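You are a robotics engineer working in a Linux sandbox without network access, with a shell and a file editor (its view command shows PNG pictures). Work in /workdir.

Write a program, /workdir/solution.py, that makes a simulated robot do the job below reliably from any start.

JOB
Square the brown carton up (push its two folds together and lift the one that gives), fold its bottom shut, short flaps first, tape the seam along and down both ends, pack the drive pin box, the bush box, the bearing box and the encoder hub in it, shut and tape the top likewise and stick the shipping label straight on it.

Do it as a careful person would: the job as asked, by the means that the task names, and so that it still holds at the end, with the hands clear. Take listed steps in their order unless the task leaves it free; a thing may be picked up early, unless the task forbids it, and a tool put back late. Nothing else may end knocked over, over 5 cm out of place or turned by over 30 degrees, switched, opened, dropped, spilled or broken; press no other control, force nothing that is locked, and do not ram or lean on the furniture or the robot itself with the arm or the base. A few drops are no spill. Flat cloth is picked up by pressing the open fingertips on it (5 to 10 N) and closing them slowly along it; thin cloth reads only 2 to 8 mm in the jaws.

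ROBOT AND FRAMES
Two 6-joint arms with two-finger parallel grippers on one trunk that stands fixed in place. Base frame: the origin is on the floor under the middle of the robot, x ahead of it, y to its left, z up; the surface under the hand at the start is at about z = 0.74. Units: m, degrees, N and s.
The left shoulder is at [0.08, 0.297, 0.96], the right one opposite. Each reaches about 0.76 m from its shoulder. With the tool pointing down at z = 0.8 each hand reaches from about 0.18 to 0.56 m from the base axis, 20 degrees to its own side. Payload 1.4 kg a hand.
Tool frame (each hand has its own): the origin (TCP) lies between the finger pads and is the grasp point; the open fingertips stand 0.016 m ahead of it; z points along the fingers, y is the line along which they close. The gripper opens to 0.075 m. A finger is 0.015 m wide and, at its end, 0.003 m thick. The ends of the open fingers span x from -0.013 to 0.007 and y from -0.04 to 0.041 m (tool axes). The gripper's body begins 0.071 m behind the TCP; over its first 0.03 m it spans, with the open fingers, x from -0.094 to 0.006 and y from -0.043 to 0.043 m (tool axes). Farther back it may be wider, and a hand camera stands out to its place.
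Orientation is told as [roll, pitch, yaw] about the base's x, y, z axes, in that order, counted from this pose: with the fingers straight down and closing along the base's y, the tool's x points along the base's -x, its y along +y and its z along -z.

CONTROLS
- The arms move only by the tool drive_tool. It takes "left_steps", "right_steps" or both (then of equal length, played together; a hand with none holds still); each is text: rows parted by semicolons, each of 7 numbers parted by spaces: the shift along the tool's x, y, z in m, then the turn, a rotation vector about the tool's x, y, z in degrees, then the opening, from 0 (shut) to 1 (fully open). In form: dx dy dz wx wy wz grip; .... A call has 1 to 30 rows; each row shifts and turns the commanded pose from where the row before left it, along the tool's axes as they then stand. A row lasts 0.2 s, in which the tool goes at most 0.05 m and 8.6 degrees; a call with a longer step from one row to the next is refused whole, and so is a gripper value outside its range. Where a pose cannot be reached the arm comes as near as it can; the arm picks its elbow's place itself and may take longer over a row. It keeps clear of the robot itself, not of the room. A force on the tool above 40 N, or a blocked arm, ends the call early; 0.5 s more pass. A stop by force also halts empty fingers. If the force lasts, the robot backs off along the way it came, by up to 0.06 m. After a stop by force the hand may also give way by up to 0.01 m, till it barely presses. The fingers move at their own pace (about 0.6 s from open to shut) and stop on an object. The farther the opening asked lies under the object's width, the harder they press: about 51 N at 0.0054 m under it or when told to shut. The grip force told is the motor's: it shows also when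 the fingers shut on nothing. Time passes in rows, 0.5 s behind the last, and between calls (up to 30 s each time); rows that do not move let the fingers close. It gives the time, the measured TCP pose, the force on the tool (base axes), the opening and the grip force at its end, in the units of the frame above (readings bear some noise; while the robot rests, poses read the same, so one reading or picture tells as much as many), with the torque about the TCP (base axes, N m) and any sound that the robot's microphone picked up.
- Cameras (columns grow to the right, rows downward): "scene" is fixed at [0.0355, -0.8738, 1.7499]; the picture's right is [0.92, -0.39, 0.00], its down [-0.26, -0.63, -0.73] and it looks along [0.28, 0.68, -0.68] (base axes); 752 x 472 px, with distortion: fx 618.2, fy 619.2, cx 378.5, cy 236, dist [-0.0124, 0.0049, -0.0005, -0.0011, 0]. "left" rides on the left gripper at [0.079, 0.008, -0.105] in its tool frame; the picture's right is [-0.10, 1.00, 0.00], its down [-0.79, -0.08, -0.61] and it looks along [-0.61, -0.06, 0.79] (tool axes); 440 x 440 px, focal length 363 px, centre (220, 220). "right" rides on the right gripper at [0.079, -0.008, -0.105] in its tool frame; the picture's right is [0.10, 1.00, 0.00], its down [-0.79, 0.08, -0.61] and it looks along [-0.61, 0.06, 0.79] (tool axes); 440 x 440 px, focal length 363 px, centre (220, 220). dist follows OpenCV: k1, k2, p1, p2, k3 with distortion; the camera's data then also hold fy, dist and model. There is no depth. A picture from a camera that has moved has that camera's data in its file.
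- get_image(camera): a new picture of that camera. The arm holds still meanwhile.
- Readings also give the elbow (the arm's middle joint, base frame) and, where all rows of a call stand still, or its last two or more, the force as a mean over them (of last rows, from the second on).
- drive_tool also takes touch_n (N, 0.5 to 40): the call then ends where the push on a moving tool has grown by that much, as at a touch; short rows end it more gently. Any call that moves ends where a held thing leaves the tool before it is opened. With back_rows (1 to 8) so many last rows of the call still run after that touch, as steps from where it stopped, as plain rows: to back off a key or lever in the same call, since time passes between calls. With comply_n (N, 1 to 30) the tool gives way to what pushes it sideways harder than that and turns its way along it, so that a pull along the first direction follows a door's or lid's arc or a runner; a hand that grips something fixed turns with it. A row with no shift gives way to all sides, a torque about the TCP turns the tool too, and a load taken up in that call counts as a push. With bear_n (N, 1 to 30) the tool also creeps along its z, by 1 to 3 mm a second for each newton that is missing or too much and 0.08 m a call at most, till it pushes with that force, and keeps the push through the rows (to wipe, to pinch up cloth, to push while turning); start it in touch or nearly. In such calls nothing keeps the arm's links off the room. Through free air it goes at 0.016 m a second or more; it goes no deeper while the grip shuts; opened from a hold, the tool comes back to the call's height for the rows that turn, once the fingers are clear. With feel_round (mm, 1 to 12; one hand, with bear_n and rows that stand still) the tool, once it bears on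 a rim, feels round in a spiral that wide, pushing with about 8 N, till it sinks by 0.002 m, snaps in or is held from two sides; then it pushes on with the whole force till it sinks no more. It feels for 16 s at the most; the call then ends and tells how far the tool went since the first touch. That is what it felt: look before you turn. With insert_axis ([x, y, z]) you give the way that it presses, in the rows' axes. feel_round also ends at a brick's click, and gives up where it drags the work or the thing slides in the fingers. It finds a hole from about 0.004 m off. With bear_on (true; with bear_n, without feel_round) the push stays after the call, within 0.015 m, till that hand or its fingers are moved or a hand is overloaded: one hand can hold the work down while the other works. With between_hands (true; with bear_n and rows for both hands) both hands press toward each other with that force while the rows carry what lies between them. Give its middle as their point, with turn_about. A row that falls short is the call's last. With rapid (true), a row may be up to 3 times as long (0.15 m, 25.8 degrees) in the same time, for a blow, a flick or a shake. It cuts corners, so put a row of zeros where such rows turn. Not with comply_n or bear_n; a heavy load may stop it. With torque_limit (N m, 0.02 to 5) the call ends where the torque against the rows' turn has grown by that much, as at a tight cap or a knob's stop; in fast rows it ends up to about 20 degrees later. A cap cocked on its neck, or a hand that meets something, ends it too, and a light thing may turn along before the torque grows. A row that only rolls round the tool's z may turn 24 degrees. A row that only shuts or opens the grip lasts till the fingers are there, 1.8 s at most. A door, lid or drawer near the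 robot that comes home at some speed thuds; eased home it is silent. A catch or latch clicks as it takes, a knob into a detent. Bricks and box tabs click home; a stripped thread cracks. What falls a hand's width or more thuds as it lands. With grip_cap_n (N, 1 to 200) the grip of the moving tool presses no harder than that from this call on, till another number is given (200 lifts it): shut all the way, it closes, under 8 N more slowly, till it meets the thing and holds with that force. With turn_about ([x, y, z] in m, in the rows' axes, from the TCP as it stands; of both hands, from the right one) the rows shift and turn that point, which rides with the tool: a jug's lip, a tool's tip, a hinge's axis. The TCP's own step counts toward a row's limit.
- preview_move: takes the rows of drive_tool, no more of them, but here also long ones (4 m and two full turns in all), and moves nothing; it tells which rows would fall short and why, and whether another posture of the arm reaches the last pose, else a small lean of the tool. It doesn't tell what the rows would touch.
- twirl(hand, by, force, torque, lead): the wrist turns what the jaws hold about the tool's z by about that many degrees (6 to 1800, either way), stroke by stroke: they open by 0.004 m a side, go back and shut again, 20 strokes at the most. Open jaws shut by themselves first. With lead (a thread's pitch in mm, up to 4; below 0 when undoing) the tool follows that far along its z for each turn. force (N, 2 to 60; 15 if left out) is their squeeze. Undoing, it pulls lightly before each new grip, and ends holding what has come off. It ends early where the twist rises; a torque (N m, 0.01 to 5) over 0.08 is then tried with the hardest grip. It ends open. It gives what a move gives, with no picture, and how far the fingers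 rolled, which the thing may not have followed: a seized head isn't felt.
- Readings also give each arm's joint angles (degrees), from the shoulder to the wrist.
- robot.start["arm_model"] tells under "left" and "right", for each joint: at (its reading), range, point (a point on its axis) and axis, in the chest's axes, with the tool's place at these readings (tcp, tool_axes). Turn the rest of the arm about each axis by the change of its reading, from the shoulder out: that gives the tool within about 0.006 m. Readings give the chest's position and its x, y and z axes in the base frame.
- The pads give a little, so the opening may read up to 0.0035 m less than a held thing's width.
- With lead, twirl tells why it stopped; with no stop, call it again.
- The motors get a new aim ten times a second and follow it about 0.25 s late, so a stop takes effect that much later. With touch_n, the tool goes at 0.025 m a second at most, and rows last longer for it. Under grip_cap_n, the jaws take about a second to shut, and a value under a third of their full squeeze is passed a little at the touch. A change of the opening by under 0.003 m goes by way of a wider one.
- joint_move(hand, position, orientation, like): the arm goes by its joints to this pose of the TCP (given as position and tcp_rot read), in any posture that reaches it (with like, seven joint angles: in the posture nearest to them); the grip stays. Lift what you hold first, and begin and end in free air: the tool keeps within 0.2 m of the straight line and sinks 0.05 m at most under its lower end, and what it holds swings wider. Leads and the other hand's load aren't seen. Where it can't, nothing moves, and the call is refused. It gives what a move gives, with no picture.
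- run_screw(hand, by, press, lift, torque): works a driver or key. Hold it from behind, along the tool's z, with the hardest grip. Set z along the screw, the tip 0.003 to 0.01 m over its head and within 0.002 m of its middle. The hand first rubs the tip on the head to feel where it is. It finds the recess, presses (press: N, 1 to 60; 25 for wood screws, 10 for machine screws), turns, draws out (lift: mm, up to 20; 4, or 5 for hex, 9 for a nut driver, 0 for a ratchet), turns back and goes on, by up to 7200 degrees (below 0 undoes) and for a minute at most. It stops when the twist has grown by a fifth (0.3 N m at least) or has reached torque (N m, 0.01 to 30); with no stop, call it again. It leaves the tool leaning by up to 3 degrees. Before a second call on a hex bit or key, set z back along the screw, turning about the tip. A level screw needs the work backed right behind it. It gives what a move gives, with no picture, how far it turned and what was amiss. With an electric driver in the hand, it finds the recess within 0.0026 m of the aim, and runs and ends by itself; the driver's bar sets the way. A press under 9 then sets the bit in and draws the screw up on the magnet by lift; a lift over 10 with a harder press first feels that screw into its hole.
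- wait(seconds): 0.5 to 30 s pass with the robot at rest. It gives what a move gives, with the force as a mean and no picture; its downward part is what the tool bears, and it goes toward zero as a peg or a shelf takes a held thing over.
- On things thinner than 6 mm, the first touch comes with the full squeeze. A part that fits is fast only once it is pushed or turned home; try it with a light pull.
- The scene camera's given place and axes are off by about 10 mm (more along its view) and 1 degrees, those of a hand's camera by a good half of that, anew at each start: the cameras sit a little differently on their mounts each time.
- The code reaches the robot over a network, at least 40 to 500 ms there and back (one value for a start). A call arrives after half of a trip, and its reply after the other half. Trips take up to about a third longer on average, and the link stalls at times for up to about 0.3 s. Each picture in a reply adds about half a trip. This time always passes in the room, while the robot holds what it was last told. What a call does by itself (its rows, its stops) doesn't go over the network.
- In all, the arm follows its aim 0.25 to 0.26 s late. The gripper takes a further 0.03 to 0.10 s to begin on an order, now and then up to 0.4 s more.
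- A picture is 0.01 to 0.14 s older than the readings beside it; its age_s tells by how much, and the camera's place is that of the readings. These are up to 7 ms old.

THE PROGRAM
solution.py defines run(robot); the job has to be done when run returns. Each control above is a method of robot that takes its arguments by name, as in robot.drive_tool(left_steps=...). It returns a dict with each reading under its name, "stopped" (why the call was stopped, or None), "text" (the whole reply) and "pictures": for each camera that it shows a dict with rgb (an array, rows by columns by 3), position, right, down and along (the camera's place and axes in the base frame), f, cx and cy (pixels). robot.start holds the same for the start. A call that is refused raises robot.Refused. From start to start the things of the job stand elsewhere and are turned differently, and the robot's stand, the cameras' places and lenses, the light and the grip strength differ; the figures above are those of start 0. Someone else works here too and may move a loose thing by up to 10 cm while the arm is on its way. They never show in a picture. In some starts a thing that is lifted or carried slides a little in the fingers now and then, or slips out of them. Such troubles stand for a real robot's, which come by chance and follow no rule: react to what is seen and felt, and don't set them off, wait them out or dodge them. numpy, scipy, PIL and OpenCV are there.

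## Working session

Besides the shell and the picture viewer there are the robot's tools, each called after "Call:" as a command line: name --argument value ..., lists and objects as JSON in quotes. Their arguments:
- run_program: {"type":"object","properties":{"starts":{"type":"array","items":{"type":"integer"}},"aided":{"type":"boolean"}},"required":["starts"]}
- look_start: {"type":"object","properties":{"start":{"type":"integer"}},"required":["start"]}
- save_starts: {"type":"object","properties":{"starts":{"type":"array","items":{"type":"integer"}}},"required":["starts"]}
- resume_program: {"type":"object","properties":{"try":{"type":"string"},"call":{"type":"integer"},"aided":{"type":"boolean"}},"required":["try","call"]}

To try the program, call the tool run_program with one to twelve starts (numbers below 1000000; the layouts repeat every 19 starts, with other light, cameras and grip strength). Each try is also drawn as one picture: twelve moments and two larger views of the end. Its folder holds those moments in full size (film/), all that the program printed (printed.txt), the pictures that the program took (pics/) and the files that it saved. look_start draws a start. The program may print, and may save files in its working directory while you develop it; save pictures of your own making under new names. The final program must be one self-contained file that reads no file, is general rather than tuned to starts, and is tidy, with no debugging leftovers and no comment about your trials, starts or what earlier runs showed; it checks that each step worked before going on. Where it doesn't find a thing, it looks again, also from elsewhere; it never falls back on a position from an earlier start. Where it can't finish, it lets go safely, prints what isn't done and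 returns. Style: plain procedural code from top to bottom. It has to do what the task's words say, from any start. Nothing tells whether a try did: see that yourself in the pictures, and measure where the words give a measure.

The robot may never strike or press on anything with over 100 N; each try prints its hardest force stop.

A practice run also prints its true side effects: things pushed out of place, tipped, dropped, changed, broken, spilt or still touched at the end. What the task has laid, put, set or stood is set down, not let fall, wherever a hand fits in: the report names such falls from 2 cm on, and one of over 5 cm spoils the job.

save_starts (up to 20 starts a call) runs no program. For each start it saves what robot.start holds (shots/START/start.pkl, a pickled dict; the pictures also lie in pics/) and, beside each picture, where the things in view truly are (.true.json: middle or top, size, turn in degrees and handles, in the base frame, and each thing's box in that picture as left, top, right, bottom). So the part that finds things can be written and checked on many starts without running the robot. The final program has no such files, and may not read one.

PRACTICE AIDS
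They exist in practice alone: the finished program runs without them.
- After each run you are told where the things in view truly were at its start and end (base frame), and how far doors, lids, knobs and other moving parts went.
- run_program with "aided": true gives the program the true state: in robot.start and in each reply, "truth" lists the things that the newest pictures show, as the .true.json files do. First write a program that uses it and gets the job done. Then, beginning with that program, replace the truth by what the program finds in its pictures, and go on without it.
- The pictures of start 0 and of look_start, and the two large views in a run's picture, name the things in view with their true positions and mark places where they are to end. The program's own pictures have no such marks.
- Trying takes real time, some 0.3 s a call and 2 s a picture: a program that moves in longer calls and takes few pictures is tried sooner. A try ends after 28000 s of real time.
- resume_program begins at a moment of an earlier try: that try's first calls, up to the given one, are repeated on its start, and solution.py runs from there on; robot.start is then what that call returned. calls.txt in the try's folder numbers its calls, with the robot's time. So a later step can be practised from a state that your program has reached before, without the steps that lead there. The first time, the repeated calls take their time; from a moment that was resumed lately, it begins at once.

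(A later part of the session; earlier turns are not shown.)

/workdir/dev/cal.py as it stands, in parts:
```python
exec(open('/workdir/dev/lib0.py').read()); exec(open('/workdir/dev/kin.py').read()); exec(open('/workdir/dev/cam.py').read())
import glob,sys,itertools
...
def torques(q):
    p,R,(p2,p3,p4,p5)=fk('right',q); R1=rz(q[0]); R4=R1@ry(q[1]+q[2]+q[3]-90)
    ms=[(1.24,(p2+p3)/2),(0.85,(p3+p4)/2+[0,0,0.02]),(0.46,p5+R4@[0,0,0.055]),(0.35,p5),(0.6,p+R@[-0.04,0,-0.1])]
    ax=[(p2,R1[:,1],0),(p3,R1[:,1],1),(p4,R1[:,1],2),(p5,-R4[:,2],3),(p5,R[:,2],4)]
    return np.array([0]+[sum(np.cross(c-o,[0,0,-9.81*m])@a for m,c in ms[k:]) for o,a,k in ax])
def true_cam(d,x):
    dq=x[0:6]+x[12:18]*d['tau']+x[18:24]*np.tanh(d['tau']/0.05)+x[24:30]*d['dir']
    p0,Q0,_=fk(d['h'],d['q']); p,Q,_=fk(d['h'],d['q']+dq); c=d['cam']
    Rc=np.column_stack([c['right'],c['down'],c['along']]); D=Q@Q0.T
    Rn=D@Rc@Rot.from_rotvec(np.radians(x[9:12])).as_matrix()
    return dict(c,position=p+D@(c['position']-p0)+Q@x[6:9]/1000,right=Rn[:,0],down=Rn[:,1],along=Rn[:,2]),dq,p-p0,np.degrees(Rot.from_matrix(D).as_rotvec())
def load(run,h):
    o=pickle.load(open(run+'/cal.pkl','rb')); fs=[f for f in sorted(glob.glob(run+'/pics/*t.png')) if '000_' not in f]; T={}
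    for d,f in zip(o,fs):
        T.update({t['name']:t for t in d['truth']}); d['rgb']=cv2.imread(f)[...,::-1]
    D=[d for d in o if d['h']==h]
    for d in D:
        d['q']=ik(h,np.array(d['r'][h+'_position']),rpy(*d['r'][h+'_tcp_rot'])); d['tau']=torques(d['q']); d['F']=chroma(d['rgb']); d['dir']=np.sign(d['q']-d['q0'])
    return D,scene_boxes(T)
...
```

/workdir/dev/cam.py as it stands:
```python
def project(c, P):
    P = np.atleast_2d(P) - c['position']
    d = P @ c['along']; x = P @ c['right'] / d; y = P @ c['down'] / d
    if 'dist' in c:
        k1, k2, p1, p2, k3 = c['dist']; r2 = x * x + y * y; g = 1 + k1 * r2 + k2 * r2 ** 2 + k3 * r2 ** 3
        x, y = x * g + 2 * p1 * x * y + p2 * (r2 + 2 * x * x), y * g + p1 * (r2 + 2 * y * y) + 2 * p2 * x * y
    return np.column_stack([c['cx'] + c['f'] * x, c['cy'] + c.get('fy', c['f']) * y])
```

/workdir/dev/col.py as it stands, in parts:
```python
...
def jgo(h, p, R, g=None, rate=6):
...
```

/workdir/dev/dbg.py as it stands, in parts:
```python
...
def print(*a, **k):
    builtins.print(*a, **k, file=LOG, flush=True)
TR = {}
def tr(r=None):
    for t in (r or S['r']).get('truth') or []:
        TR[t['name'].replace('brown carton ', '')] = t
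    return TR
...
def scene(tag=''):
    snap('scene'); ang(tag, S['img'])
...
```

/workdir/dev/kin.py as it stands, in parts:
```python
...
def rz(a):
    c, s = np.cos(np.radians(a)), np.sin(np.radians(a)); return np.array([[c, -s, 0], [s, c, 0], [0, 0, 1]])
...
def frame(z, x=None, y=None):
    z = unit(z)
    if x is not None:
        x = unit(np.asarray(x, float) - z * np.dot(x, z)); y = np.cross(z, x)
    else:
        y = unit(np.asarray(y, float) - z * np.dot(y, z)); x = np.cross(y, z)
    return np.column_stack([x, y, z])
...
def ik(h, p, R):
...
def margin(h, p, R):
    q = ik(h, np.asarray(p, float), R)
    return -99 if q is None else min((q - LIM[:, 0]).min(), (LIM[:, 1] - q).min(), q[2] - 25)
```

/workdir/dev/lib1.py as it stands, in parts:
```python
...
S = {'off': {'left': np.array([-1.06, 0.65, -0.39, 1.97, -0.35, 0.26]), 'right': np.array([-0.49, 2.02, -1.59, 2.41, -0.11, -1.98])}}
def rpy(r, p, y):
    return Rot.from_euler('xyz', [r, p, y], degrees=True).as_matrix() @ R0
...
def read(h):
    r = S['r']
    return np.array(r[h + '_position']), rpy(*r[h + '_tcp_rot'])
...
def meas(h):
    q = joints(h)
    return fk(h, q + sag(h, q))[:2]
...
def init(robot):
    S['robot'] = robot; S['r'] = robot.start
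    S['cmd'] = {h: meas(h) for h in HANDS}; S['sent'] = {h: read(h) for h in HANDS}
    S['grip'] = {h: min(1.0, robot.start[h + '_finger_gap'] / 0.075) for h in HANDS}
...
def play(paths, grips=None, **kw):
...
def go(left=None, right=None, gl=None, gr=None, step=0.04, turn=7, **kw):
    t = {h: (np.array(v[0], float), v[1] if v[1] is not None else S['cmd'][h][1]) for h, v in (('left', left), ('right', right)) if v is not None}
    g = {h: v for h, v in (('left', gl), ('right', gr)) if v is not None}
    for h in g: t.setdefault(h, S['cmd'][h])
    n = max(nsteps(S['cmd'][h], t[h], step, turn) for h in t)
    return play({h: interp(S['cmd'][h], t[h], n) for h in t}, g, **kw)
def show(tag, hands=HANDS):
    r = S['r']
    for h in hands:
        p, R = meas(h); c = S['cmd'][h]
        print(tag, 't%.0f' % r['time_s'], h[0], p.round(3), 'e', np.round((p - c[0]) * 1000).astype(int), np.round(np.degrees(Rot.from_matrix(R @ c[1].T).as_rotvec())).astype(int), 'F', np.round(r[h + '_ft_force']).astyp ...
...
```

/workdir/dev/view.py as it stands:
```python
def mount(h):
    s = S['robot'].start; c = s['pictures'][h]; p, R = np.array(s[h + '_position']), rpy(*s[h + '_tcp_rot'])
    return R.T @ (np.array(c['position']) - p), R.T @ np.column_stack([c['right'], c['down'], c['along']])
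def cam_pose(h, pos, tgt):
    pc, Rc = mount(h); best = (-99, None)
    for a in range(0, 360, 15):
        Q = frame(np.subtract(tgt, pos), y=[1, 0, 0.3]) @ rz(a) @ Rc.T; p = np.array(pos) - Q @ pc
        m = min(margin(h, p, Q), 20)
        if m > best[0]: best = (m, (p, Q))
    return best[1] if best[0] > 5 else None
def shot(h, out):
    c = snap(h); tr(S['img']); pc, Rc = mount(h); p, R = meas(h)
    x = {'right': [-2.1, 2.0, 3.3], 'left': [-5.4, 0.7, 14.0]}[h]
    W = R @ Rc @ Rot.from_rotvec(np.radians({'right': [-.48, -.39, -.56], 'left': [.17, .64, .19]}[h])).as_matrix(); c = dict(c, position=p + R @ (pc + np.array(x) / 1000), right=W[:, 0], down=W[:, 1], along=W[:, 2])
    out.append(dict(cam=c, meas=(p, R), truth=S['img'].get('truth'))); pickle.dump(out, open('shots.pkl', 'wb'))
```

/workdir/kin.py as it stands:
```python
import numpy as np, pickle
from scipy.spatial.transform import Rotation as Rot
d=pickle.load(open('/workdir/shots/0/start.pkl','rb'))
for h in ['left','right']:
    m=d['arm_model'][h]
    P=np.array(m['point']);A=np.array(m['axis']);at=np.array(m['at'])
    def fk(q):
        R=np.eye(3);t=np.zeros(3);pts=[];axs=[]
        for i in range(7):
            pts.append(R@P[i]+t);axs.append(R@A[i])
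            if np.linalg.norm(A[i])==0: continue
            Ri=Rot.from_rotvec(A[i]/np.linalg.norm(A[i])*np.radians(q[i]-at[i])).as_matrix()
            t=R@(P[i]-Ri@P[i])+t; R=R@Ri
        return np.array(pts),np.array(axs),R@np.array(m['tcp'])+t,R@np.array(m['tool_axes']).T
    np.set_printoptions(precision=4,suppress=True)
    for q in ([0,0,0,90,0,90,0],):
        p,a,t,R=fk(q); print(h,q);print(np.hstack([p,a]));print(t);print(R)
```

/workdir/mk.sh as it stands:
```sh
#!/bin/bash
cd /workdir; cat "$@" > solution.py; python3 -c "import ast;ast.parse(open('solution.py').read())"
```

View /workdir/v/a.png

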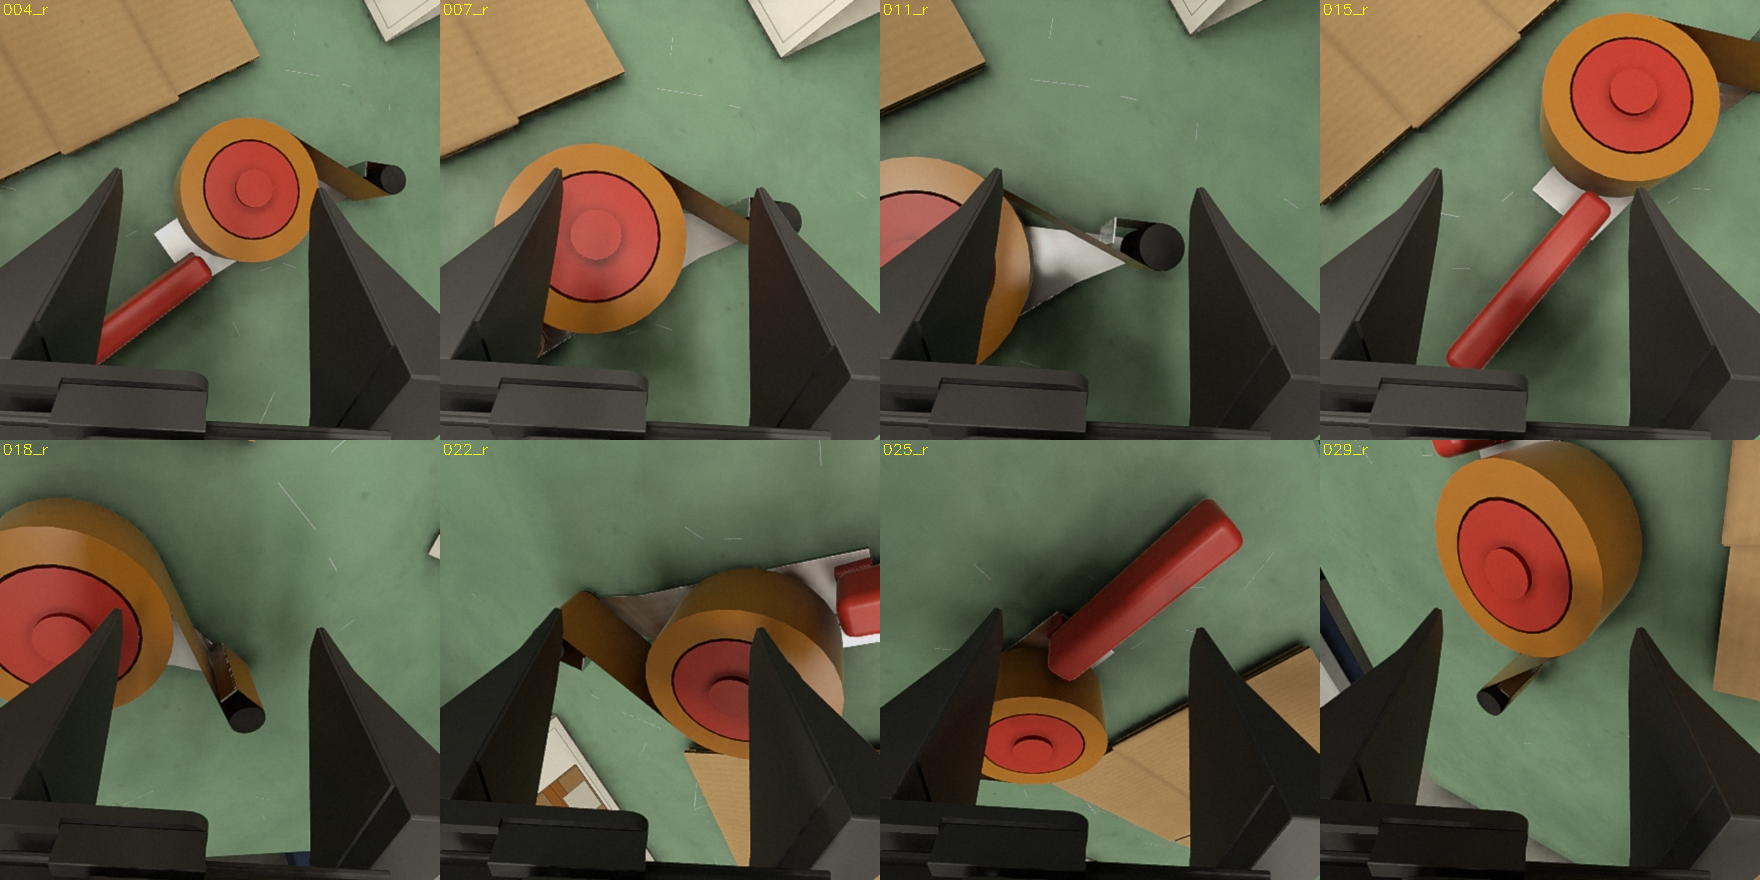

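```bash
cd /workdir; cat > dev/rect.py <<'P'
import pickle,cv2,numpy as np,sys
exec(open('/workdir/dev/kin.py').read()); exec(open('/workdir/dev/cam.py').read())
def rect(c,o,yaw,z,xr,yr,res,grid=0.01):
    xs=np.arange(xr[0],xr[1],res); ys=np.arange(yr[1],yr[0],-res); X,Y=np.meshgrid(xs,ys)
    P=np.column_stack([X.ravel(),Y.ravel(),0*X.ravel()])@rz(yaw).T+[o[0],o[1],z]
    uv=project(c,P).astype(np.float32).reshape(*X.shape,2); im=cv2.remap(np.ascontiguousarray(c['rgb'][...,::-1]),uv[...,0],uv[...,1],cv2.INTER_CUBIC)
    for gx in np.arange(np.ceil(xr[0]/grid),xr[1]/grid):
        for gy in np.arange(np.ceil(yr[0]/grid),yr[1]/grid):
            big=gx%5==0 and gy%5==0
            cv2.circle(im,(int(round((gx*grid-xr[0])/res)),int(round((yr[1]-gy*grid)/res))),2 if big else 1,(255,0,255) if big else (255,255,0),-1)
            if big: cv2.putText(im,'%d,%d'%(gx*grid*1000,gy*grid*1000),(int((gx*grid-xr[0])/res)+3,int((yr[1]-gy*grid)/res)-3),0,0.35,(255,255,255))
    return im
P
python3 - <<'P'
exec(open('dev/rect.py').read())
o=pickle.load(open('runs/013_start16/shots.pkl','rb'))
A=[rect(o[i]['cam'],(.394,-.513),5,z,(-.17,.17),(-.08,.08),.0004) for i,z in ((0,.794),(3,.785))]
B=[rect(o[i]['cam'],(.394,-.513),5,.794,(.085,.17),(-.08,.0),.0002) for i in (2,4,7,0)]
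cv2.imwrite('v/a.png',np.vstack([np.hstack([a[:400,:850] for a in A]),np.hstack([b[:400,:425] for b in B])]))
P
```

```text
(no output)
```

View /workdir/v/a.png

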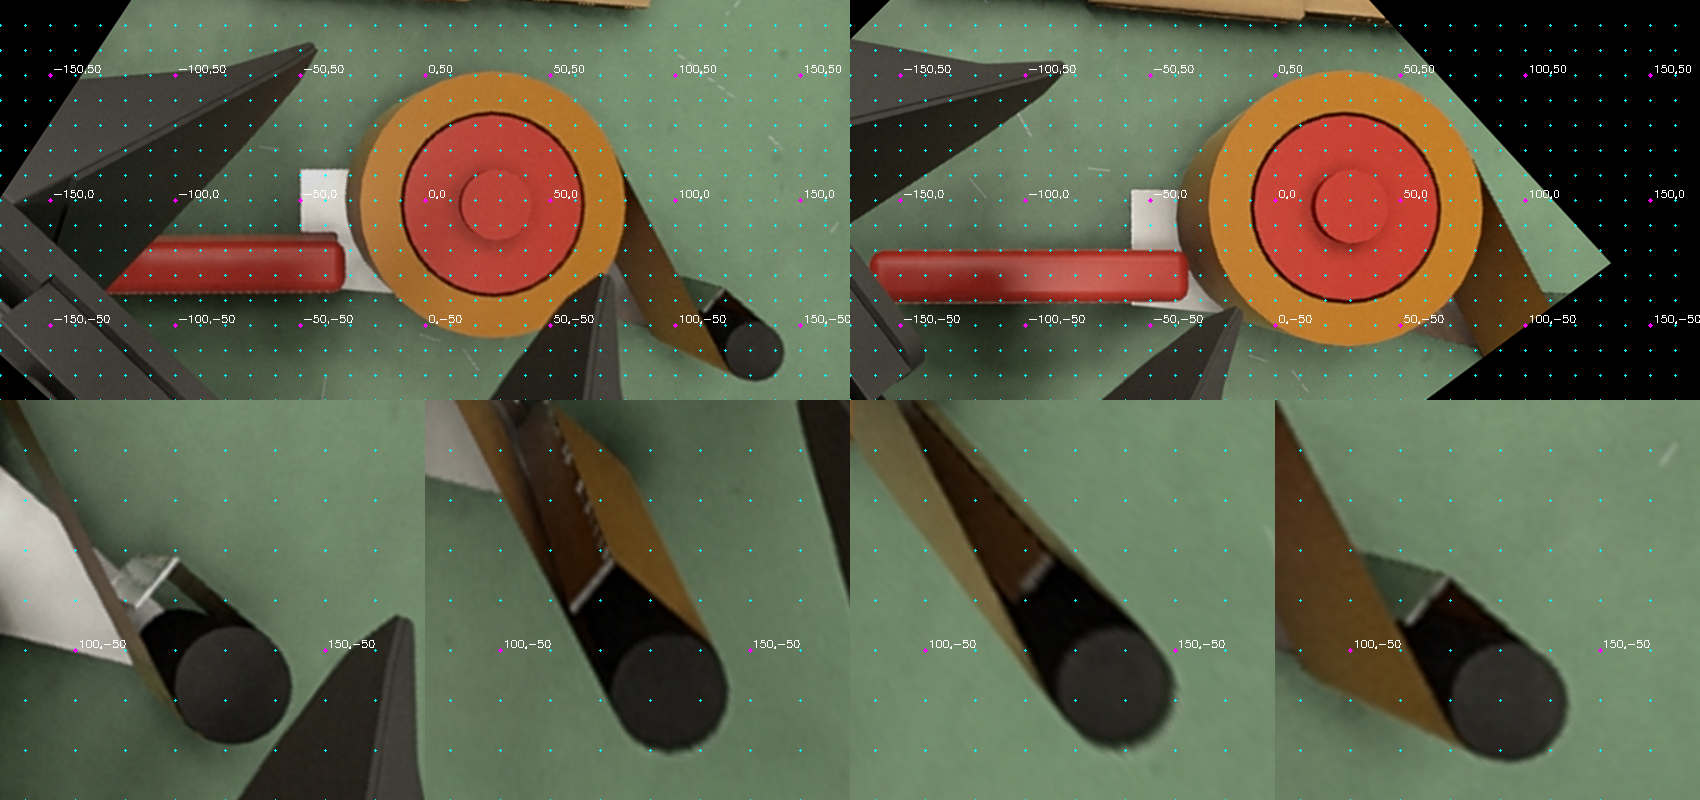

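```bash
cd /workdir; python3 - <<'P'
exec(open('dev/rect.py').read())
import json
for r in ('008_start16','010_start16','013_start16'):
    a=cv2.imread('runs/%s/pics/000_right.png'%r).astype(int); b=cv2.imread('shots/16/pics/000_right.png').astype(int); print(np.abs(a-b).mean(), json.load(open('runs/%s/pics/000_right.json'%r))['position'])
o=pickle.load(open('runs/013_start16/shots.pkl','rb'))
A=[rect(o[i]['cam'],(.375,-.405),0,z,(-.15,.17),(-.08,.08),.0004) for i,z in ((0,.753),(3,.753),(1,.753),(7,.753))]
A=[a[:400,:800] for a in A]
cv2.imwrite('v/a.png',np.vstack([np.hstack(A[:2]),np.hstack(A[2:])]))
P
```

```text
0.0 [0.226, -0.1463, 1.0605]
0.00010674931129476583 [0.226, -0.1463, 1.0605]
0.00010674931129476583 [0.226, -0.1463, 1.0605]
```

View /workdir/v/a.png

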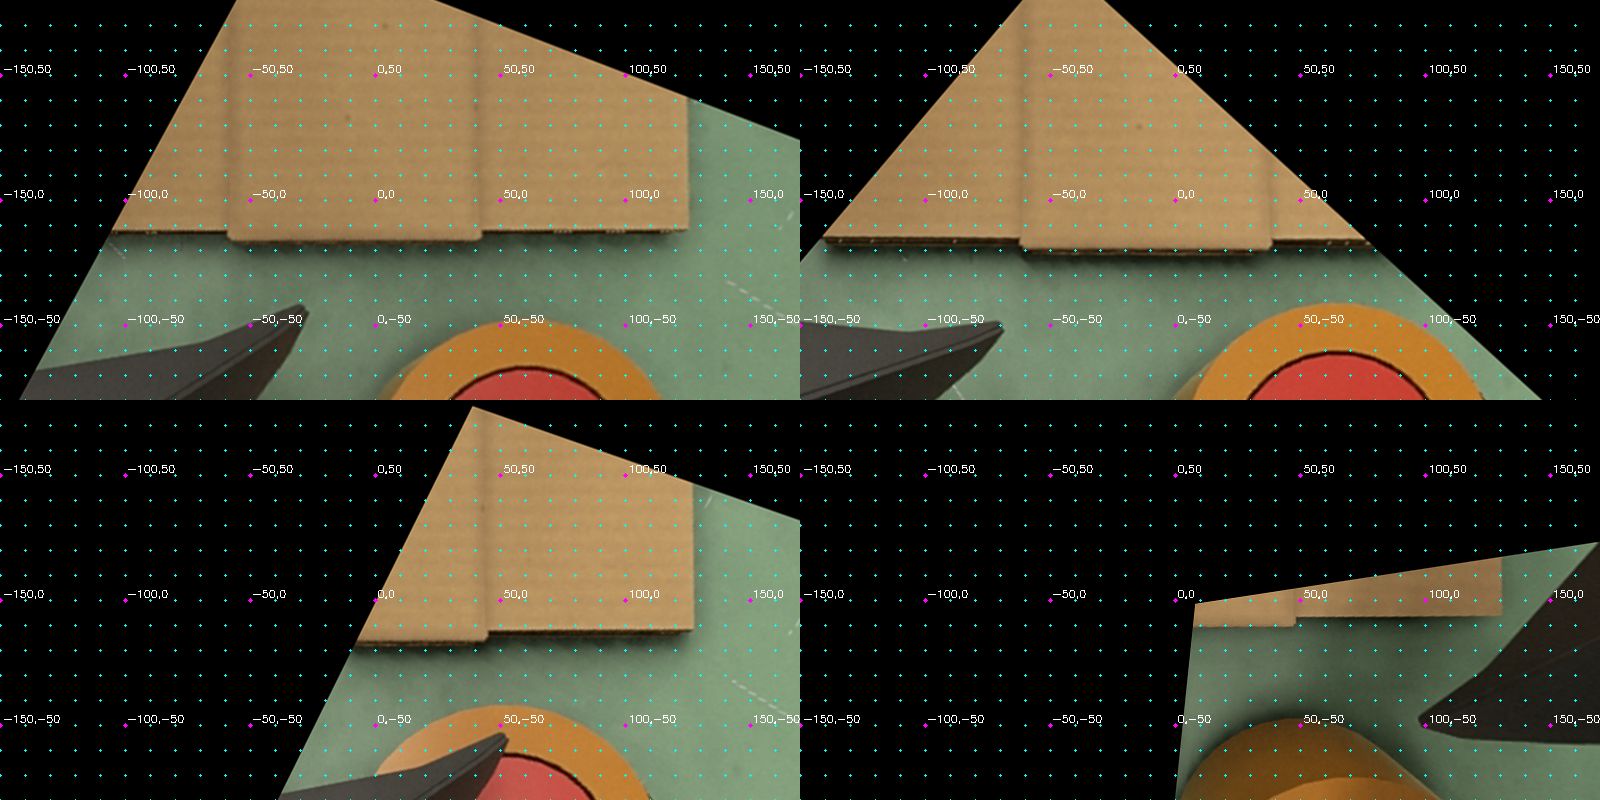

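```bash
cd /workdir; python3 - <<'P'
import sys; sys.argv=['x']
exec(open('/workdir/dev/cal.py').read().split("if __name__")[0])
import json
X=pickle.load(open('dev/cal.pkl','rb'))[('16','right')]
s=pickle.load(open('shots/16/start.pkl','rb')); c=s['pictures']['right']; p,R=np.array(s['right_position']),rpy(*s['right_tcp_rot'])
pc,Rc=R.T@(c['position']-p),R.T@np.column_stack([c['right'],c['down'],c['along']]); print(pc)
o=pickle.load(open('runs/013_start16/shots.pkl','rb'))
fs=sorted(glob.glob('runs/013_start16/pics/*right.json')); fs=[f for f in fs if '000_' not in f and 'true' not in f]
for f,m in zip(fs,o):
    c={k:(np.array(v) if isinstance(v,list) else v) for k,v in json.load(open(f)).items()}
    Q=np.column_stack([c['right'],c['down'],c['along']])@Rc.T; q=ik('right',c['position']-Q@pc,Q)
    d=dict(h='right',q=q,tau=torques(q),dir=np.zeros(6),cam=c); t=true_cam(d,X)[0]
    print(q.round(0),(t['position']-m['cam']['position'])*1000,(t['along']-m['cam']['along'])*1000)
D,B=load('runs/008_start16','right')
for d in D: print(d['q'].round(0), d['cam']['position'].round(2))
P
```

```text
[ 0.0787 -0.0085 -0.1047]
[-57.  30.  97.  61.  49.  62.] [ 1.2505 -0.6583  2.085 ] [ 1.7904 -2.8349  0.5331]
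[-50.  46.  83.  55.  44.  70.] [ 0.8688 -0.916   2.4522] [ 1.7633 -3.0221  0.459 ]
[-44.  63.  56.  64.  47.  78.] [ 1.0585 -0.8907  3.0134] [ 2.3124 -2.2975  0.2712]
[-66.  35. 103.  57.  48.  69.] [ 0.7316 -1.0678  1.9945] [ 0.5722 -3.3178 -0.1972]
[-28.  44.  73.  54.  84.  56.] [ 0.615  -0.1714  2.1519] [ 3.6769 -1.44    2.1235]
[-33.  27. 105.  26.  86. -93.] [-0.9831 -0.7815  1.1872] [ 0.5561 -1.025  -0.2487]
[-45.  30.  95.  57.  87. -87.] [-0.5225 -0.4347  1.8692] [ 1.0326 -1.7887 -0.8421]
[ -9.  39.  87.  50. 123.   8.] [ 0.0969 -0.2396  1.2223] [ 2.9089 -0.519   2.9356]
[-22.  -7. 110.  65.  75. -99.] [ 0.3  -0.51  1.07]
[  7.  18. 105.  48.  74.  71.] [ 0.35 -0.14  1.02]
[ 40. -12. 139.  36. 114.  -9.] [ 0.18 -0.26  0.97]
[ 11.   5. 112.  70.  69.  35.] [ 0.21 -0.19  1.07]
[ 22.  -4. 109.  70.  93. -36.] [ 0.25 -0.31  1.08]
[-25. -46. 148.  52.  82. -71.] [ 0.12 -0.45  1.  ]
[ 23.  -7. 107.  61.  87.  70.] [ 0.23 -0.1   1.1 ]
[  8. -12. 116.  70.  67.  11.] [ 0.16 -0.25  1.08]
[  2. -15. 127.  56.  60.  53.] [ 0.2  -0.18  1.08]
[  3.  17. 106.  69.  67.  73.] [ 0.33 -0.16  1.05]
[  -5.   24.   96.   57.   74. -102.] [ 0.46 -0.44  0.96]
[ 10.  35.  86.  71.  73. -10.] [ 0.32 -0.26  0.99]
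[ 62.  19. 113.  72. 118.  59.] [ 0.1  -0.1   0.96]
[-39.  -1. 124.  61.  67. -98.] [ 0.21 -0.54  0.96]
[ -4.   9. 130.  40.  52.  92.] [ 0.34 -0.19  1.03]
[-23. -28. 137.  60.  49.  46.] [ 0.17 -0.23  1.09]
[ -1.  -9. 122.  66.  58. 102.] [ 0.31 -0.17  1.12]
[ 10. -25. 132.  67.  62.  49.] [ 0.12 -0.18  1.09]
[ 55.  -4. 130.  38. 118. 109.] [0.18 0.   0.96]
[ -4. -17. 135.  64.  82.  -1.] [ 0.12 -0.31  1.02]
[ 32.  38.  95.  67. 110.  81.] [ 0.28 -0.06  0.89]
[-13. -30. 144.  56.  67.  29.] [ 0.12 -0.24  1.02]
[ 20.  26. 100.  69. 117. -12.] [ 0.29 -0.28  1.02]
[-20.  -3. 119.  72.  78. -20.] [ 0.16 -0.38  1.04]
[-33.  11. 114.  64.  72.   7.] [ 0.21 -0.37  1.02]
[-52. -19. 137.  63.  56. -30.] [ 0.09 -0.37  0.99]
```

```bash
cd /workdir; python3 - <<'P'
import sys; sys.argv=['x']
exec(open('/workdir/dev/cal.py').read().split("if __name__")[0]); exec(open('dev/rect.py').read())
X=pickle.load(open('dev/cal.pkl','rb'))[('16','right')]
D,B=load('runs/008_start16','right')
print(set(str([(t['centre'],t['yaw']) for t in d['truth'] if t['name']=='brown carton']) for d in D))
A=[]
for i in (0,1,4,5,10,11,13,14,22,23,24,25):
    d=D[i]; c=dict(true_cam(d,X)[0],rgb=d['rgb']); A.append(rect(c,(.375,-.405),0,.753,(-.15,.17),(-.06,.10),.0006)[:260,:530])
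cv2.imwrite('v/a.png',np.vstack([np.hstack(A[i:i+3]) for i in (0,3,6,9)]))
P
```

```text
{'[([0.375, -0.115, 0.742], -90.0)]'}
```

View /workdir/v/a.png

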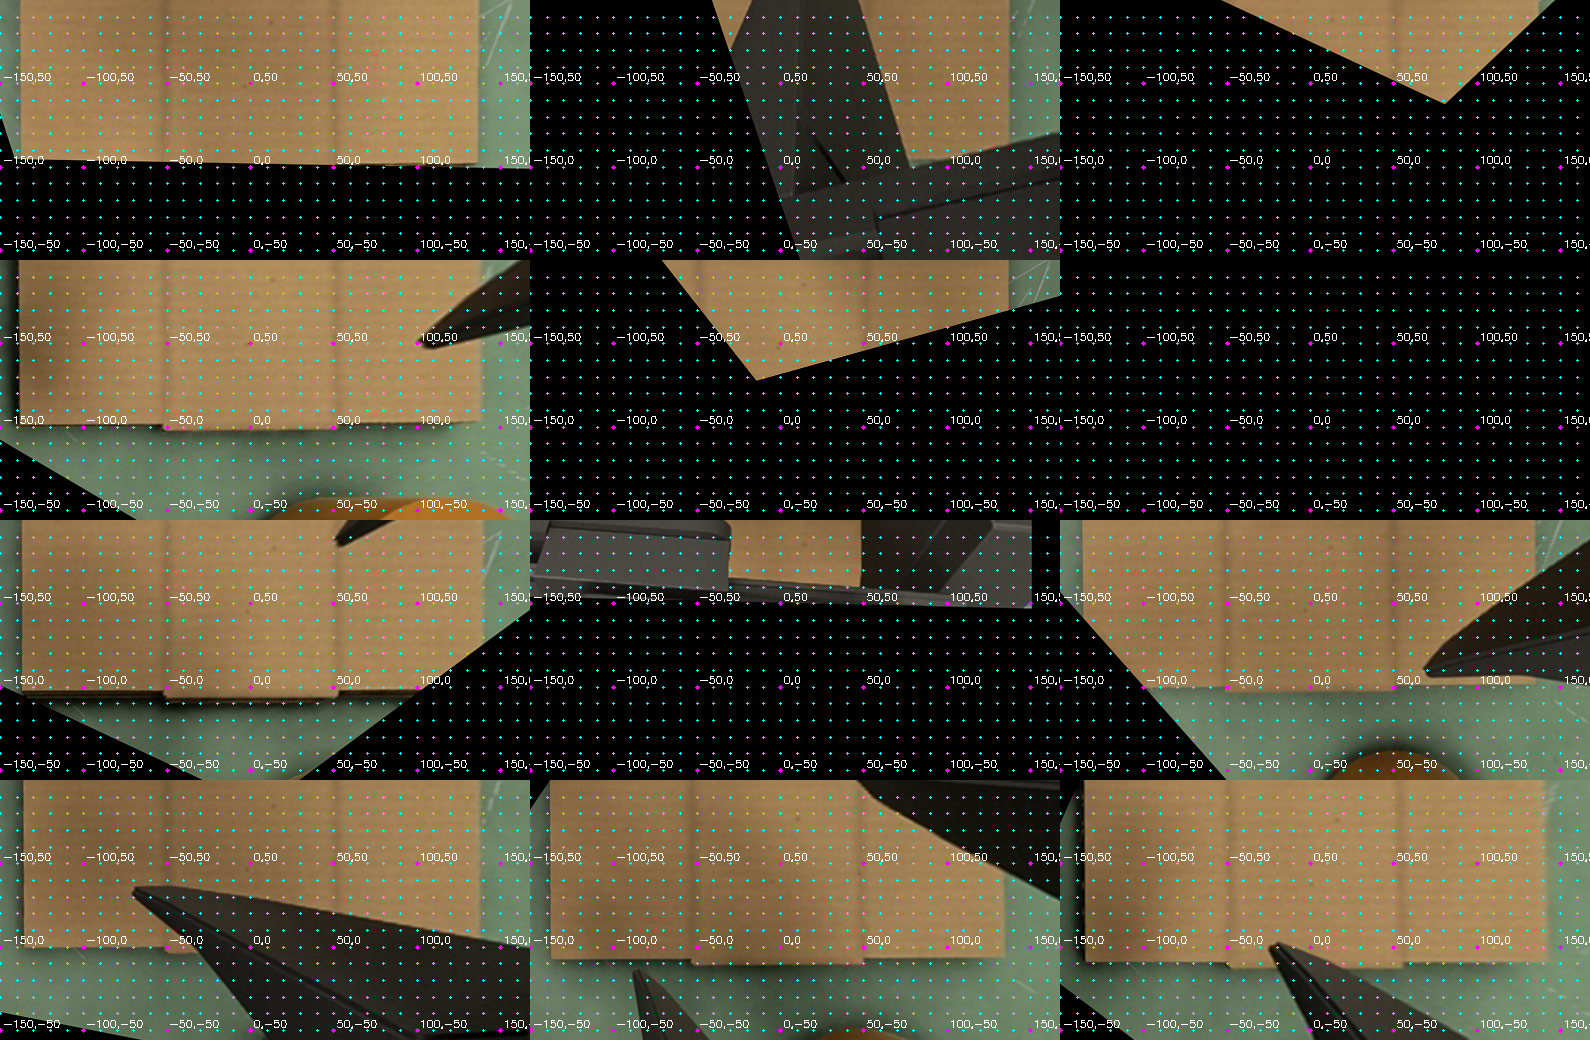

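```bash
cd /workdir
python3 - <<'P'
import json,glob,numpy as np
exec(open('dev/kin.py').read())
for s in range(19):
    T={}
    for f in glob.glob('shots/%d/pics/*.true.json'%s):
        for t in json.load(open(f))['things']: T[t['name']]=t
    c=T['brown carton']; R=rz(c['yaw']+90); o=np.array(c['centre'])
    def rel(n):
        if n not in T: return '      -       '
        p=R.T@(np.array(T[n]['centre'])-o); return '%.3f %.3f %4.0f'%(p[0],p[1],T[n]['yaw']-c['yaw']-90)
    print(s,c['centre'][:2],c['yaw']+90,'gun',rel('red tape gun'),'feed',rel('label feeder'),'leaf',[rel(n) for n in T if 'leaf' in n or 'sheet' in n or 'instr' in n])
print(set(n for s in range(19) for f in glob.glob('shots/%d/pics/*.true.json'%s) for n in [t['name'] for t in json.load(open(f))['things']]))
P
```

```text
0 [0.345, -0.048] 19.0 gun       -        feed 0.242 0.124 -104 leaf []
1 [0.339, -0.113] 4.0 gun       -        feed 0.181 0.169 -107 leaf []
2 [0.375, -0.115] 0.0 gun       -        feed       -        leaf []Traceback (most recent call last):
  File "<stdin>", line 7, in <module>
KeyError: 'brown carton'
```

```bash
cd /workdir; python3 - <<'P'
import json,glob,numpy as np,pickle
exec(open('dev/kin.py').read())
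N=set()
for s in range(19):
    T={}
    for f in glob.glob('shots/%d/pics/*.true.json'%s):
        for t in json.load(open(f))['things']: T[t['name']]=t
    N|=set(T)
    c=T.get('brown carton')
    if c is None: print(s,'none',[(k,v['centre'],v.get('yaw')) for k,v in T.items() if 'centre' in v and 'flap' not in k]); continue
    R=rz(c['yaw']+90); o=np.array(c['centre'])
    def rel(n):
        if n not in T: return '      -       '
        p=R.T@(np.array(T[n]['centre'])-o); return '%.3f %.3f %4.0f'%(p[0],p[1],T[n]['yaw']-c['yaw']-90)
    print(s,c['centre'][:2],c['yaw']+90,'gun',rel('red tape gun'),T.get('red tape gun',{}).get('handles'),T.get('red tape gun',{}).get('yaw'),'feed',rel('label feeder'),'leaf',[rel(n) for n in T if 'leaf' in n or 'sheet' in n or 'instr' in n])
print([n for n in N if 'carton' not in n])
P
```

```text
0 [0.345, -0.048] 19.0 gun       -        None None feed 0.242 0.124 -104 leaf []
1 [0.339, -0.113] 4.0 gun       -        None None feed 0.181 0.169 -107 leaf []
2 [0.375, -0.115] 0.0 gun       -        None None feed       -        leaf []
3 none [('drive pin box', [0.607, 0.274, 0.755], 180.0), ('bush box', [0.414, 0.202, 0.755], 102.0), ('bearing box', [0.325, 0.144, 0.75], -97.0), ('encoder hub', [0.513, 0.11, 0.753], 0.0), ('shipping label', [0.59, 0.18, 0.815], -90.0), ('brown carton left wall', [0.475, -0.03, 0.749], None), ('brown carton back wall', [0.475, -0.235, 0.752], None), ('brown carton right wall', [0.475, -0.27, 0.745], None)]
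4 [0.344, -0.111] 24.0 gun       -        None None feed 0.257 0.105 -141 leaf []
5 [0.35, -0.175] -12.0 gun       -        None None feed 0.145 0.257  -48 leaf []
6 [0.384, -0.249] 14.0 gun       -        None None feed       -        leaf []
7 [0.335, -0.154] -11.0 gun       -        None None feed 0.128 0.259  -86 leaf []
8 [0.405, -0.19] 2.0 gun       -        None None feed       -        leaf []
9 [0.458, -0.188] 18.0 gun       -        None None feed       -        leaf []
10 [0.414, -0.123] -9.0 gun       -        None None feed 0.069 0.216  -81 leaf []
11 [0.425, -0.165] 0.0 gun 0.019 -0.398    5 [[0.352, -0.588, 0.769]] 5.0 feed 0.141 0.245  -90 leaf []
12 [0.286, -0.189] 1.0 gun       -        None None feed 0.205 0.252  -92 leaf []
13 [0.424, -0.209] 0.0 gun       -        None None feed       -        leaf []
14 none [('drive pin box', [0.432, 0.2, 0.755], -73.0), ('bush box', [0.315, 0.151, 0.755], 154.0), ('bearing box', [0.34, 0.044, 0.75], -96.0), ('encoder hub', [0.443, 0.059, 0.753], 72.0), ('shipping label', [0.544, 0.127, 0.815], -72.0), ('brown carton left wall', [0.44, -0.154, 0.749], None), ('brown carton back wall', [0.417, -0.358, 0.752], None), ('brown carton right wall', [0.412, -0.393, 0.745], None)]
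15 [0.347, -0.217] 30.0 gun       -        None None feed 0.270 0.005 -138 leaf ['0.233 -0.352 -124']
16 [0.375, -0.115] 0.0 gun       -        None None feed 0.141 0.245  -90 leaf []
17 [0.411, -0.102] 4.0 gun       -        None None feed 0.124 0.250 -103 leaf []
18 none [('drive pin box', [0.242, 0.1, 0.755], 23.0), ('bush box', [0.253, 0.01, 0.755], -156.0), ('bearing box', [0.338, 0.073, 0.75], 180.0), ('encoder hub', [0.272, -0.081, 0.753], 15.0), ('shipping label', [0.456, 0.071, 0.815], -99.0), ('brown carton back wall', [0.369, -0.356, 0.752], None), ('brown carton left wall', [0.448, -0.167, 0.749], None), ('brown carton right wall', [0.355, -0.389, 0.745], None)]
['encoder hub', 'leaflet', 'bush box', 'drive pin box', 'label feeder', 'red tape gun', 'shipping label', 'bearing box']
```

```bash
cd /workdir; cat > dev/gun.py <<'E'
ROLLER = np.array([0.141, -0.050, 0.0])
def gun_grasp(beta, xg=-0.065, zg=-0.006):
    return np.array([xg, -0.019, zg]), frame([np.sin(np.radians(beta)), 0, -np.cos(np.radians(beta))], x=[-1, 0, -0.001])
def gun_pose(P, d, e):
    c, s = np.cos(np.radians(e)), np.sin(np.radians(e)); Z = np.array([0, 0, 1.0])
    x, y = -c * d - s * Z, c * Z - s * d; G = np.column_stack([x, y, np.cross(x, y)])
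    return np.array(P) - G @ ROLLER, G
def gun_tool(g, grasp):
    return g[0] + g[1] @ grasp[0], g[1] @ grasp[1]
E
python3 - <<'P'
exec(open('dev/lib1.py').read()); exec(open('dev/kin.py').read()); exec(open('dev/gun.py').read()); exec(open('dev/col.py').read())
def path(c,d,top):
    Z=np.array([0,0,1.]); a=np.array([*c,top])-d*.132; b=np.array([*c,top])+d*.132
    return [(a-.06*Z,90),(a+.012*Z,85),((a+b)/2+.012*Z,65),(b+.012*Z,40),(b-.06*Z,35),(b-.07*Z,70)]
for beta in (0,20,35,50):
  for ang in (60,90,120,135,150,180):
    d=rz(ang)[:,0]; row=[]
    for c in ((.33,-.15),(.40,-.15),(.47,-.1),(.33,-.25),(.40,-.25),(.33,-.35),(.40,-.35)):
        ms=[]
        for top in (.845,.927):
            T=[gun_tool(gun_pose(P,d,e),gun_grasp(beta)) for P,e in path(c,d,top)]
            ms.append(min(margin('right',*t) for t in T))
        row.append('%4.0f%4.0f'%tuple(ms))
    print(beta,ang,'|'.join(row))
for beta in (0,20,35,50):
    print(beta,[round(margin('right',*gun_tool((np.array([x,y,.769]),rz(a)),gun_grasp(beta)))) for x,y,a in ((.394,-.513,5),(.444,-.563,5),(.5,-.6,5),(.3,-.6,-25),(.3,-.55,35),(.4,-.65,35),(.45,-.45,-25))])
P
```

```text
0 60 -187-156| -62 -62| -99 -99| -89 -62| -63 -62| -62 -62| -62 -62
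0 90  -86 -62| -62 -62| -62 -62| -62 -62| -62 -62| -62 -62| -62 -62
0 120  -62 -62| -62 -62| -62 -62| -75 -62| -62 -62|-154 -62| -91 -62
0 135  -62 -62| -62 -62| -62 -62|-107 -62| -82 -62|-197-159|-129 -62
0 150 -106 -62| -66 -62| -62 -62|-122 -62|-132 -62|-187-159|-179-157
0 180 -227-177|-203-174| -62 -62|-198-172|-191-169|-178-161|-175-159
20 60  -99 -99| -99 -99| -99 -99| -55 -99| -99 -99| -51 -51| -60 -60
20 90  -60 -60| -61 -61| -62 -62| -61 -61| -56 -56| -59 -59| -58 -58
20 120  -57 -57| -57 -57| -53 -53| -62 -62| -50 -50| -54 -54| -37 -37
20 135  -57 -57| -48 -48| -45 -45| -61 -61| -39 -39| -16 -42| -76 -16
20 150  -47 -47| -38 -38| -37 -37| -18 -14| -73 -17| -20 -47| -17 -99
20 180  -29 -57|  -4 -99| -99 -99| -23 -99| -99 -99| -99 -99| -99 -99
35 60  -99 -99| -99 -99| -99 -99| -99 -99| -99 -99| -43 -43| -55 -99
35 90  -99 -99| -99 -99| -99 -99| -42 -42| -58 -58| -51 -51| -52 -52
35 120  -59 -59| -54 -54| -60 -60| -45 -45| -59 -59| -55 -55| -54 -54
35 135  -52 -52| -56 -56| -51 -51| -60 -60| -55 -55| -14 -36| -59 -59
35 150  -56 -56| -41 -41| -37 -37| -27 -27| -57 -57| -25 -48| -33 -99
35 180  -27 -46|  -5 -99| -99 -99| -22 -99| -99 -99| -99 -99| -99 -99
50 60  -99 -99| -99 -99| -99 -99| -99 -99| -99 -99| -44 -99| -99 -99
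50 90  -99 -99| -99 -99| -99 -99| -33 -46| -44 -99| -61 -61| -57 -57
50 120  -53 -53| -57 -57| -55 -55| -49 -49| -55 -55| -57 -57| -47 -47
50 135  -50 -50| -59 -59| -60 -60| -49 -49| -50 -50| -18 -34| -39 -99
50 150  -58 -58| -54 -54| -44 -99| -47 -47| -41 -99| -26 -99| -37 -99
50 180  -18 -99| -99 -99| -99 -99| -25 -99| -99 -99| -99 -99| -99 -99
0 [50, 38, 5, 52, 33, 27, 49]
20 [57, 61, 47, 49, 23, 27, 51]
35 [46, 61, 62, 36, 14, 22, 34]
50 [37, 47, 49, 25, 2, 12, 21]
```

```bash
cd /workdir; cat > dev/s1.py <<'P'
exec(open('dev/lib1.py').read()); exec(open('dev/kin.py').read()); exec(open('dev/gun.py').read()); exec(open('dev/col.py').read())
def path(c,d,top):
    Z=np.array([0,0,1.]); a=np.array([*c,top])-d*.132; b=np.array([*c,top])+d*.132
    return [(a-.055*Z,88),(a+.012*Z,80),((a+b)/2+.012*Z,55),(b+.012*Z,35),(b-.06*Z,35),(b-.07*Z,65)]
for h in ('right',):
 for flip in (0,1):
  for beta in (-30,0,25,50):
    g=gun_grasp(beta,-0.06); g=(g[0],g[1]@rz(180*flip))
    print('flip',flip,'beta',beta,'pick',[round(margin('right',*gun_tool((np.array([x,y,.769]),rz(a)),g))) for x,y,a in ((.394,-.513,5),(.444,-.563,5),(.5,-.6,5),(.3,-.6,-25),(.3,-.55,35),(.4,-.65,35),(.45,-.45,-25))])
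    for top in (.845,.927):
      row=[]
      for ang in range(0,360,30):
        d=rz(ang)[:,0]; best=(-200,)
        for x in np.arange(.27,.5,.055):
          for y in np.arange(-.4,0.0,.075):
            m=min(margin(h,*gun_tool(gun_pose(P,d,e),g)) for P,e in path((x,y),d,top)); best=max(best,(m,x,y))
        if best[0]>-3: row.append('%d:%.0f(%.2f,%.2f)'%(ang,*best))
      print('   ',top,' '.join(row))
P
python3 dev/s1.py
```

```text
flip 0 beta -30 pick [13, -99, -99, 12, 47, 5, 0]
    0.845 
    0.927 
flip 0 beta 0 pick [49, 37, -2, 52, 34, 27, 49]
    0.845 
    0.927 
flip 0 beta 25 pick [54, 67, 52, 45, 22, 26, 46]
    0.845 120:-3(0.27,-0.33)
    0.927 
flip 0 beta 50 pick [38, 48, 49, 26, 3, 13, 22]
    0.845 
    0.927 
flip 1 beta -30 pick [-25, -24, -99, -36, 21, 20, -61]
    0.845 
    0.927 
flip 1 beta 0 pick [-11, -11, -13, -24, 36, 28, -60]
    0.845 30:4(0.43,-0.40) 60:23(0.49,-0.40) 90:26(0.49,-0.25) 120:31(0.49,-0.02) 150:6(0.27,-0.02)
    0.927 30:7(0.38,-0.40) 60:29(0.49,-0.40) 90:34(0.49,-0.25) 120:44(0.49,-0.02) 150:27(0.27,-0.02) 180:2(0.27,-0.02)
flip 1 beta 25 pick [-3, -6, -9, -17, 48, 21, -60]
    0.845 60:12(0.38,-0.40) 90:29(0.49,-0.40) 120:34(0.49,-0.25) 150:40(0.49,-0.02) 180:16(0.27,-0.02)
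    0.927 90:29(0.49,-0.40) 120:34(0.49,-0.25) 150:37(0.43,-0.02) 180:24(0.27,-0.02)
flip 1 beta 50 pick [-2, -7, -13, -19, 32, -99, -60]
    0.845 90:19(0.49,-0.40) 120:26(0.49,-0.25) 150:25(0.38,-0.02) 180:24(0.27,-0.02)
    0.927 120:8(0.43,-0.25) 150:6(0.38,-0.10) 180:2(0.27,-0.02)
```

```bash
cd /workdir
cat >> dev/col.py <<'E'
def settle(hands, n=1):
    goal = {h: S['cmd'][h] for h in hands}
    for k in range(n):
        t = {}
        for h in hands:
            p, R = meas(h); c = S['cmd'][h]
            t[h] = (c[0] + goal[h][0] - p, goal[h][1] @ R.T @ c[1])
        play({h: [t[h]] for h in hands})
E
cat > dev/e7.py <<'E'
def gtruth(tag):
    t = TR.get('red tape gun'); print('   gun', tag, {k: t[k] for k in ('centre', 'yaw', 'tilt', 'handles', 'foot_top_z')})
def pick(g, grasp):
    p, R = gun_tool(g, grasp)
    jgo('right', p + [0, 0, 0.09], R, 1.0); go(right=(p + [0, 0, 0.02], R)); settle(['right']); c = S['cmd']['right']
    go(right=(c[0] - [0, 0, 0.02], c[1]), step=0.01); go(gr=0); show('gripped', ['right'])
def run(robot):
    init(robot); tr(); out = []
    go(left=([0.30, 0.25, 0.96], rpy(0, 0, 0)))
    g0 = (np.array([0.394, -0.513, 0.769]), rz(5)); a = gun_grasp(10, -0.06)
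    pick(g0, a)
    p, R = gun_tool(g0, a); go(right=(p + [0, 0, 0.05], R), step=0.015); show('lifted', ['right']); scene(); gtruth('lifted')
    g1 = (np.array([0.40, -0.53, 0.769]), rz(5)); g1 = (np.array([0.36, -0.53, 0.769]), rz(38))
    p, R = gun_tool(g1, a); go(right=(p + [0, 0, 0.05], R)); go(right=(p + [0, 0, 0.003], R), step=0.01); show('down', ['right']); go(gr=1)
    go(right=(p + [0, 0, 0.1], R)); scene(); gtruth('parked')
    t = TR['red tape gun']; g1 = (np.array(t['centre']), rz(t['yaw']))
    b = gun_grasp(15, -0.06); b = (b[0], b[1] @ rz(180))
    pick(g1, b); shot('right', out)
    p, R = gun_tool(g1, b); go(right=(p + [0, 0, 0.08], R), step=0.02); show('lifted', ['right']); shot('right', out); gtruth('lifted')
    go(right=(p + [0, 0, 0.22], R))
    d = rz(110)[:, 0]
    for P, e in (([0.44, -0.36, 0.88], 60), ([0.44, -0.36, 0.88], 90), ([0.44, -0.36, 0.88], 30), ([0.44, -0.36, 0.80], 50)):
        g = gun_pose(P, d, e); jgo('right', *gun_tool(g, b), rate=4); show('e%d' % e, ['right']); scene(); gtruth('')
        p, R = meas('right'); G = R @ b[1].T; print('   kin', p - G @ b[0], p - G @ b[0] + G @ [-0.094, -0.017, 0], 'want', g[0])
    shot('right', out)
E
./mk.sh dev/lib1.py dev/kin.py dev/col.py dev/dbg.py dev/view.py dev/gun.py dev/e7.py
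```

```text
(no output)
```

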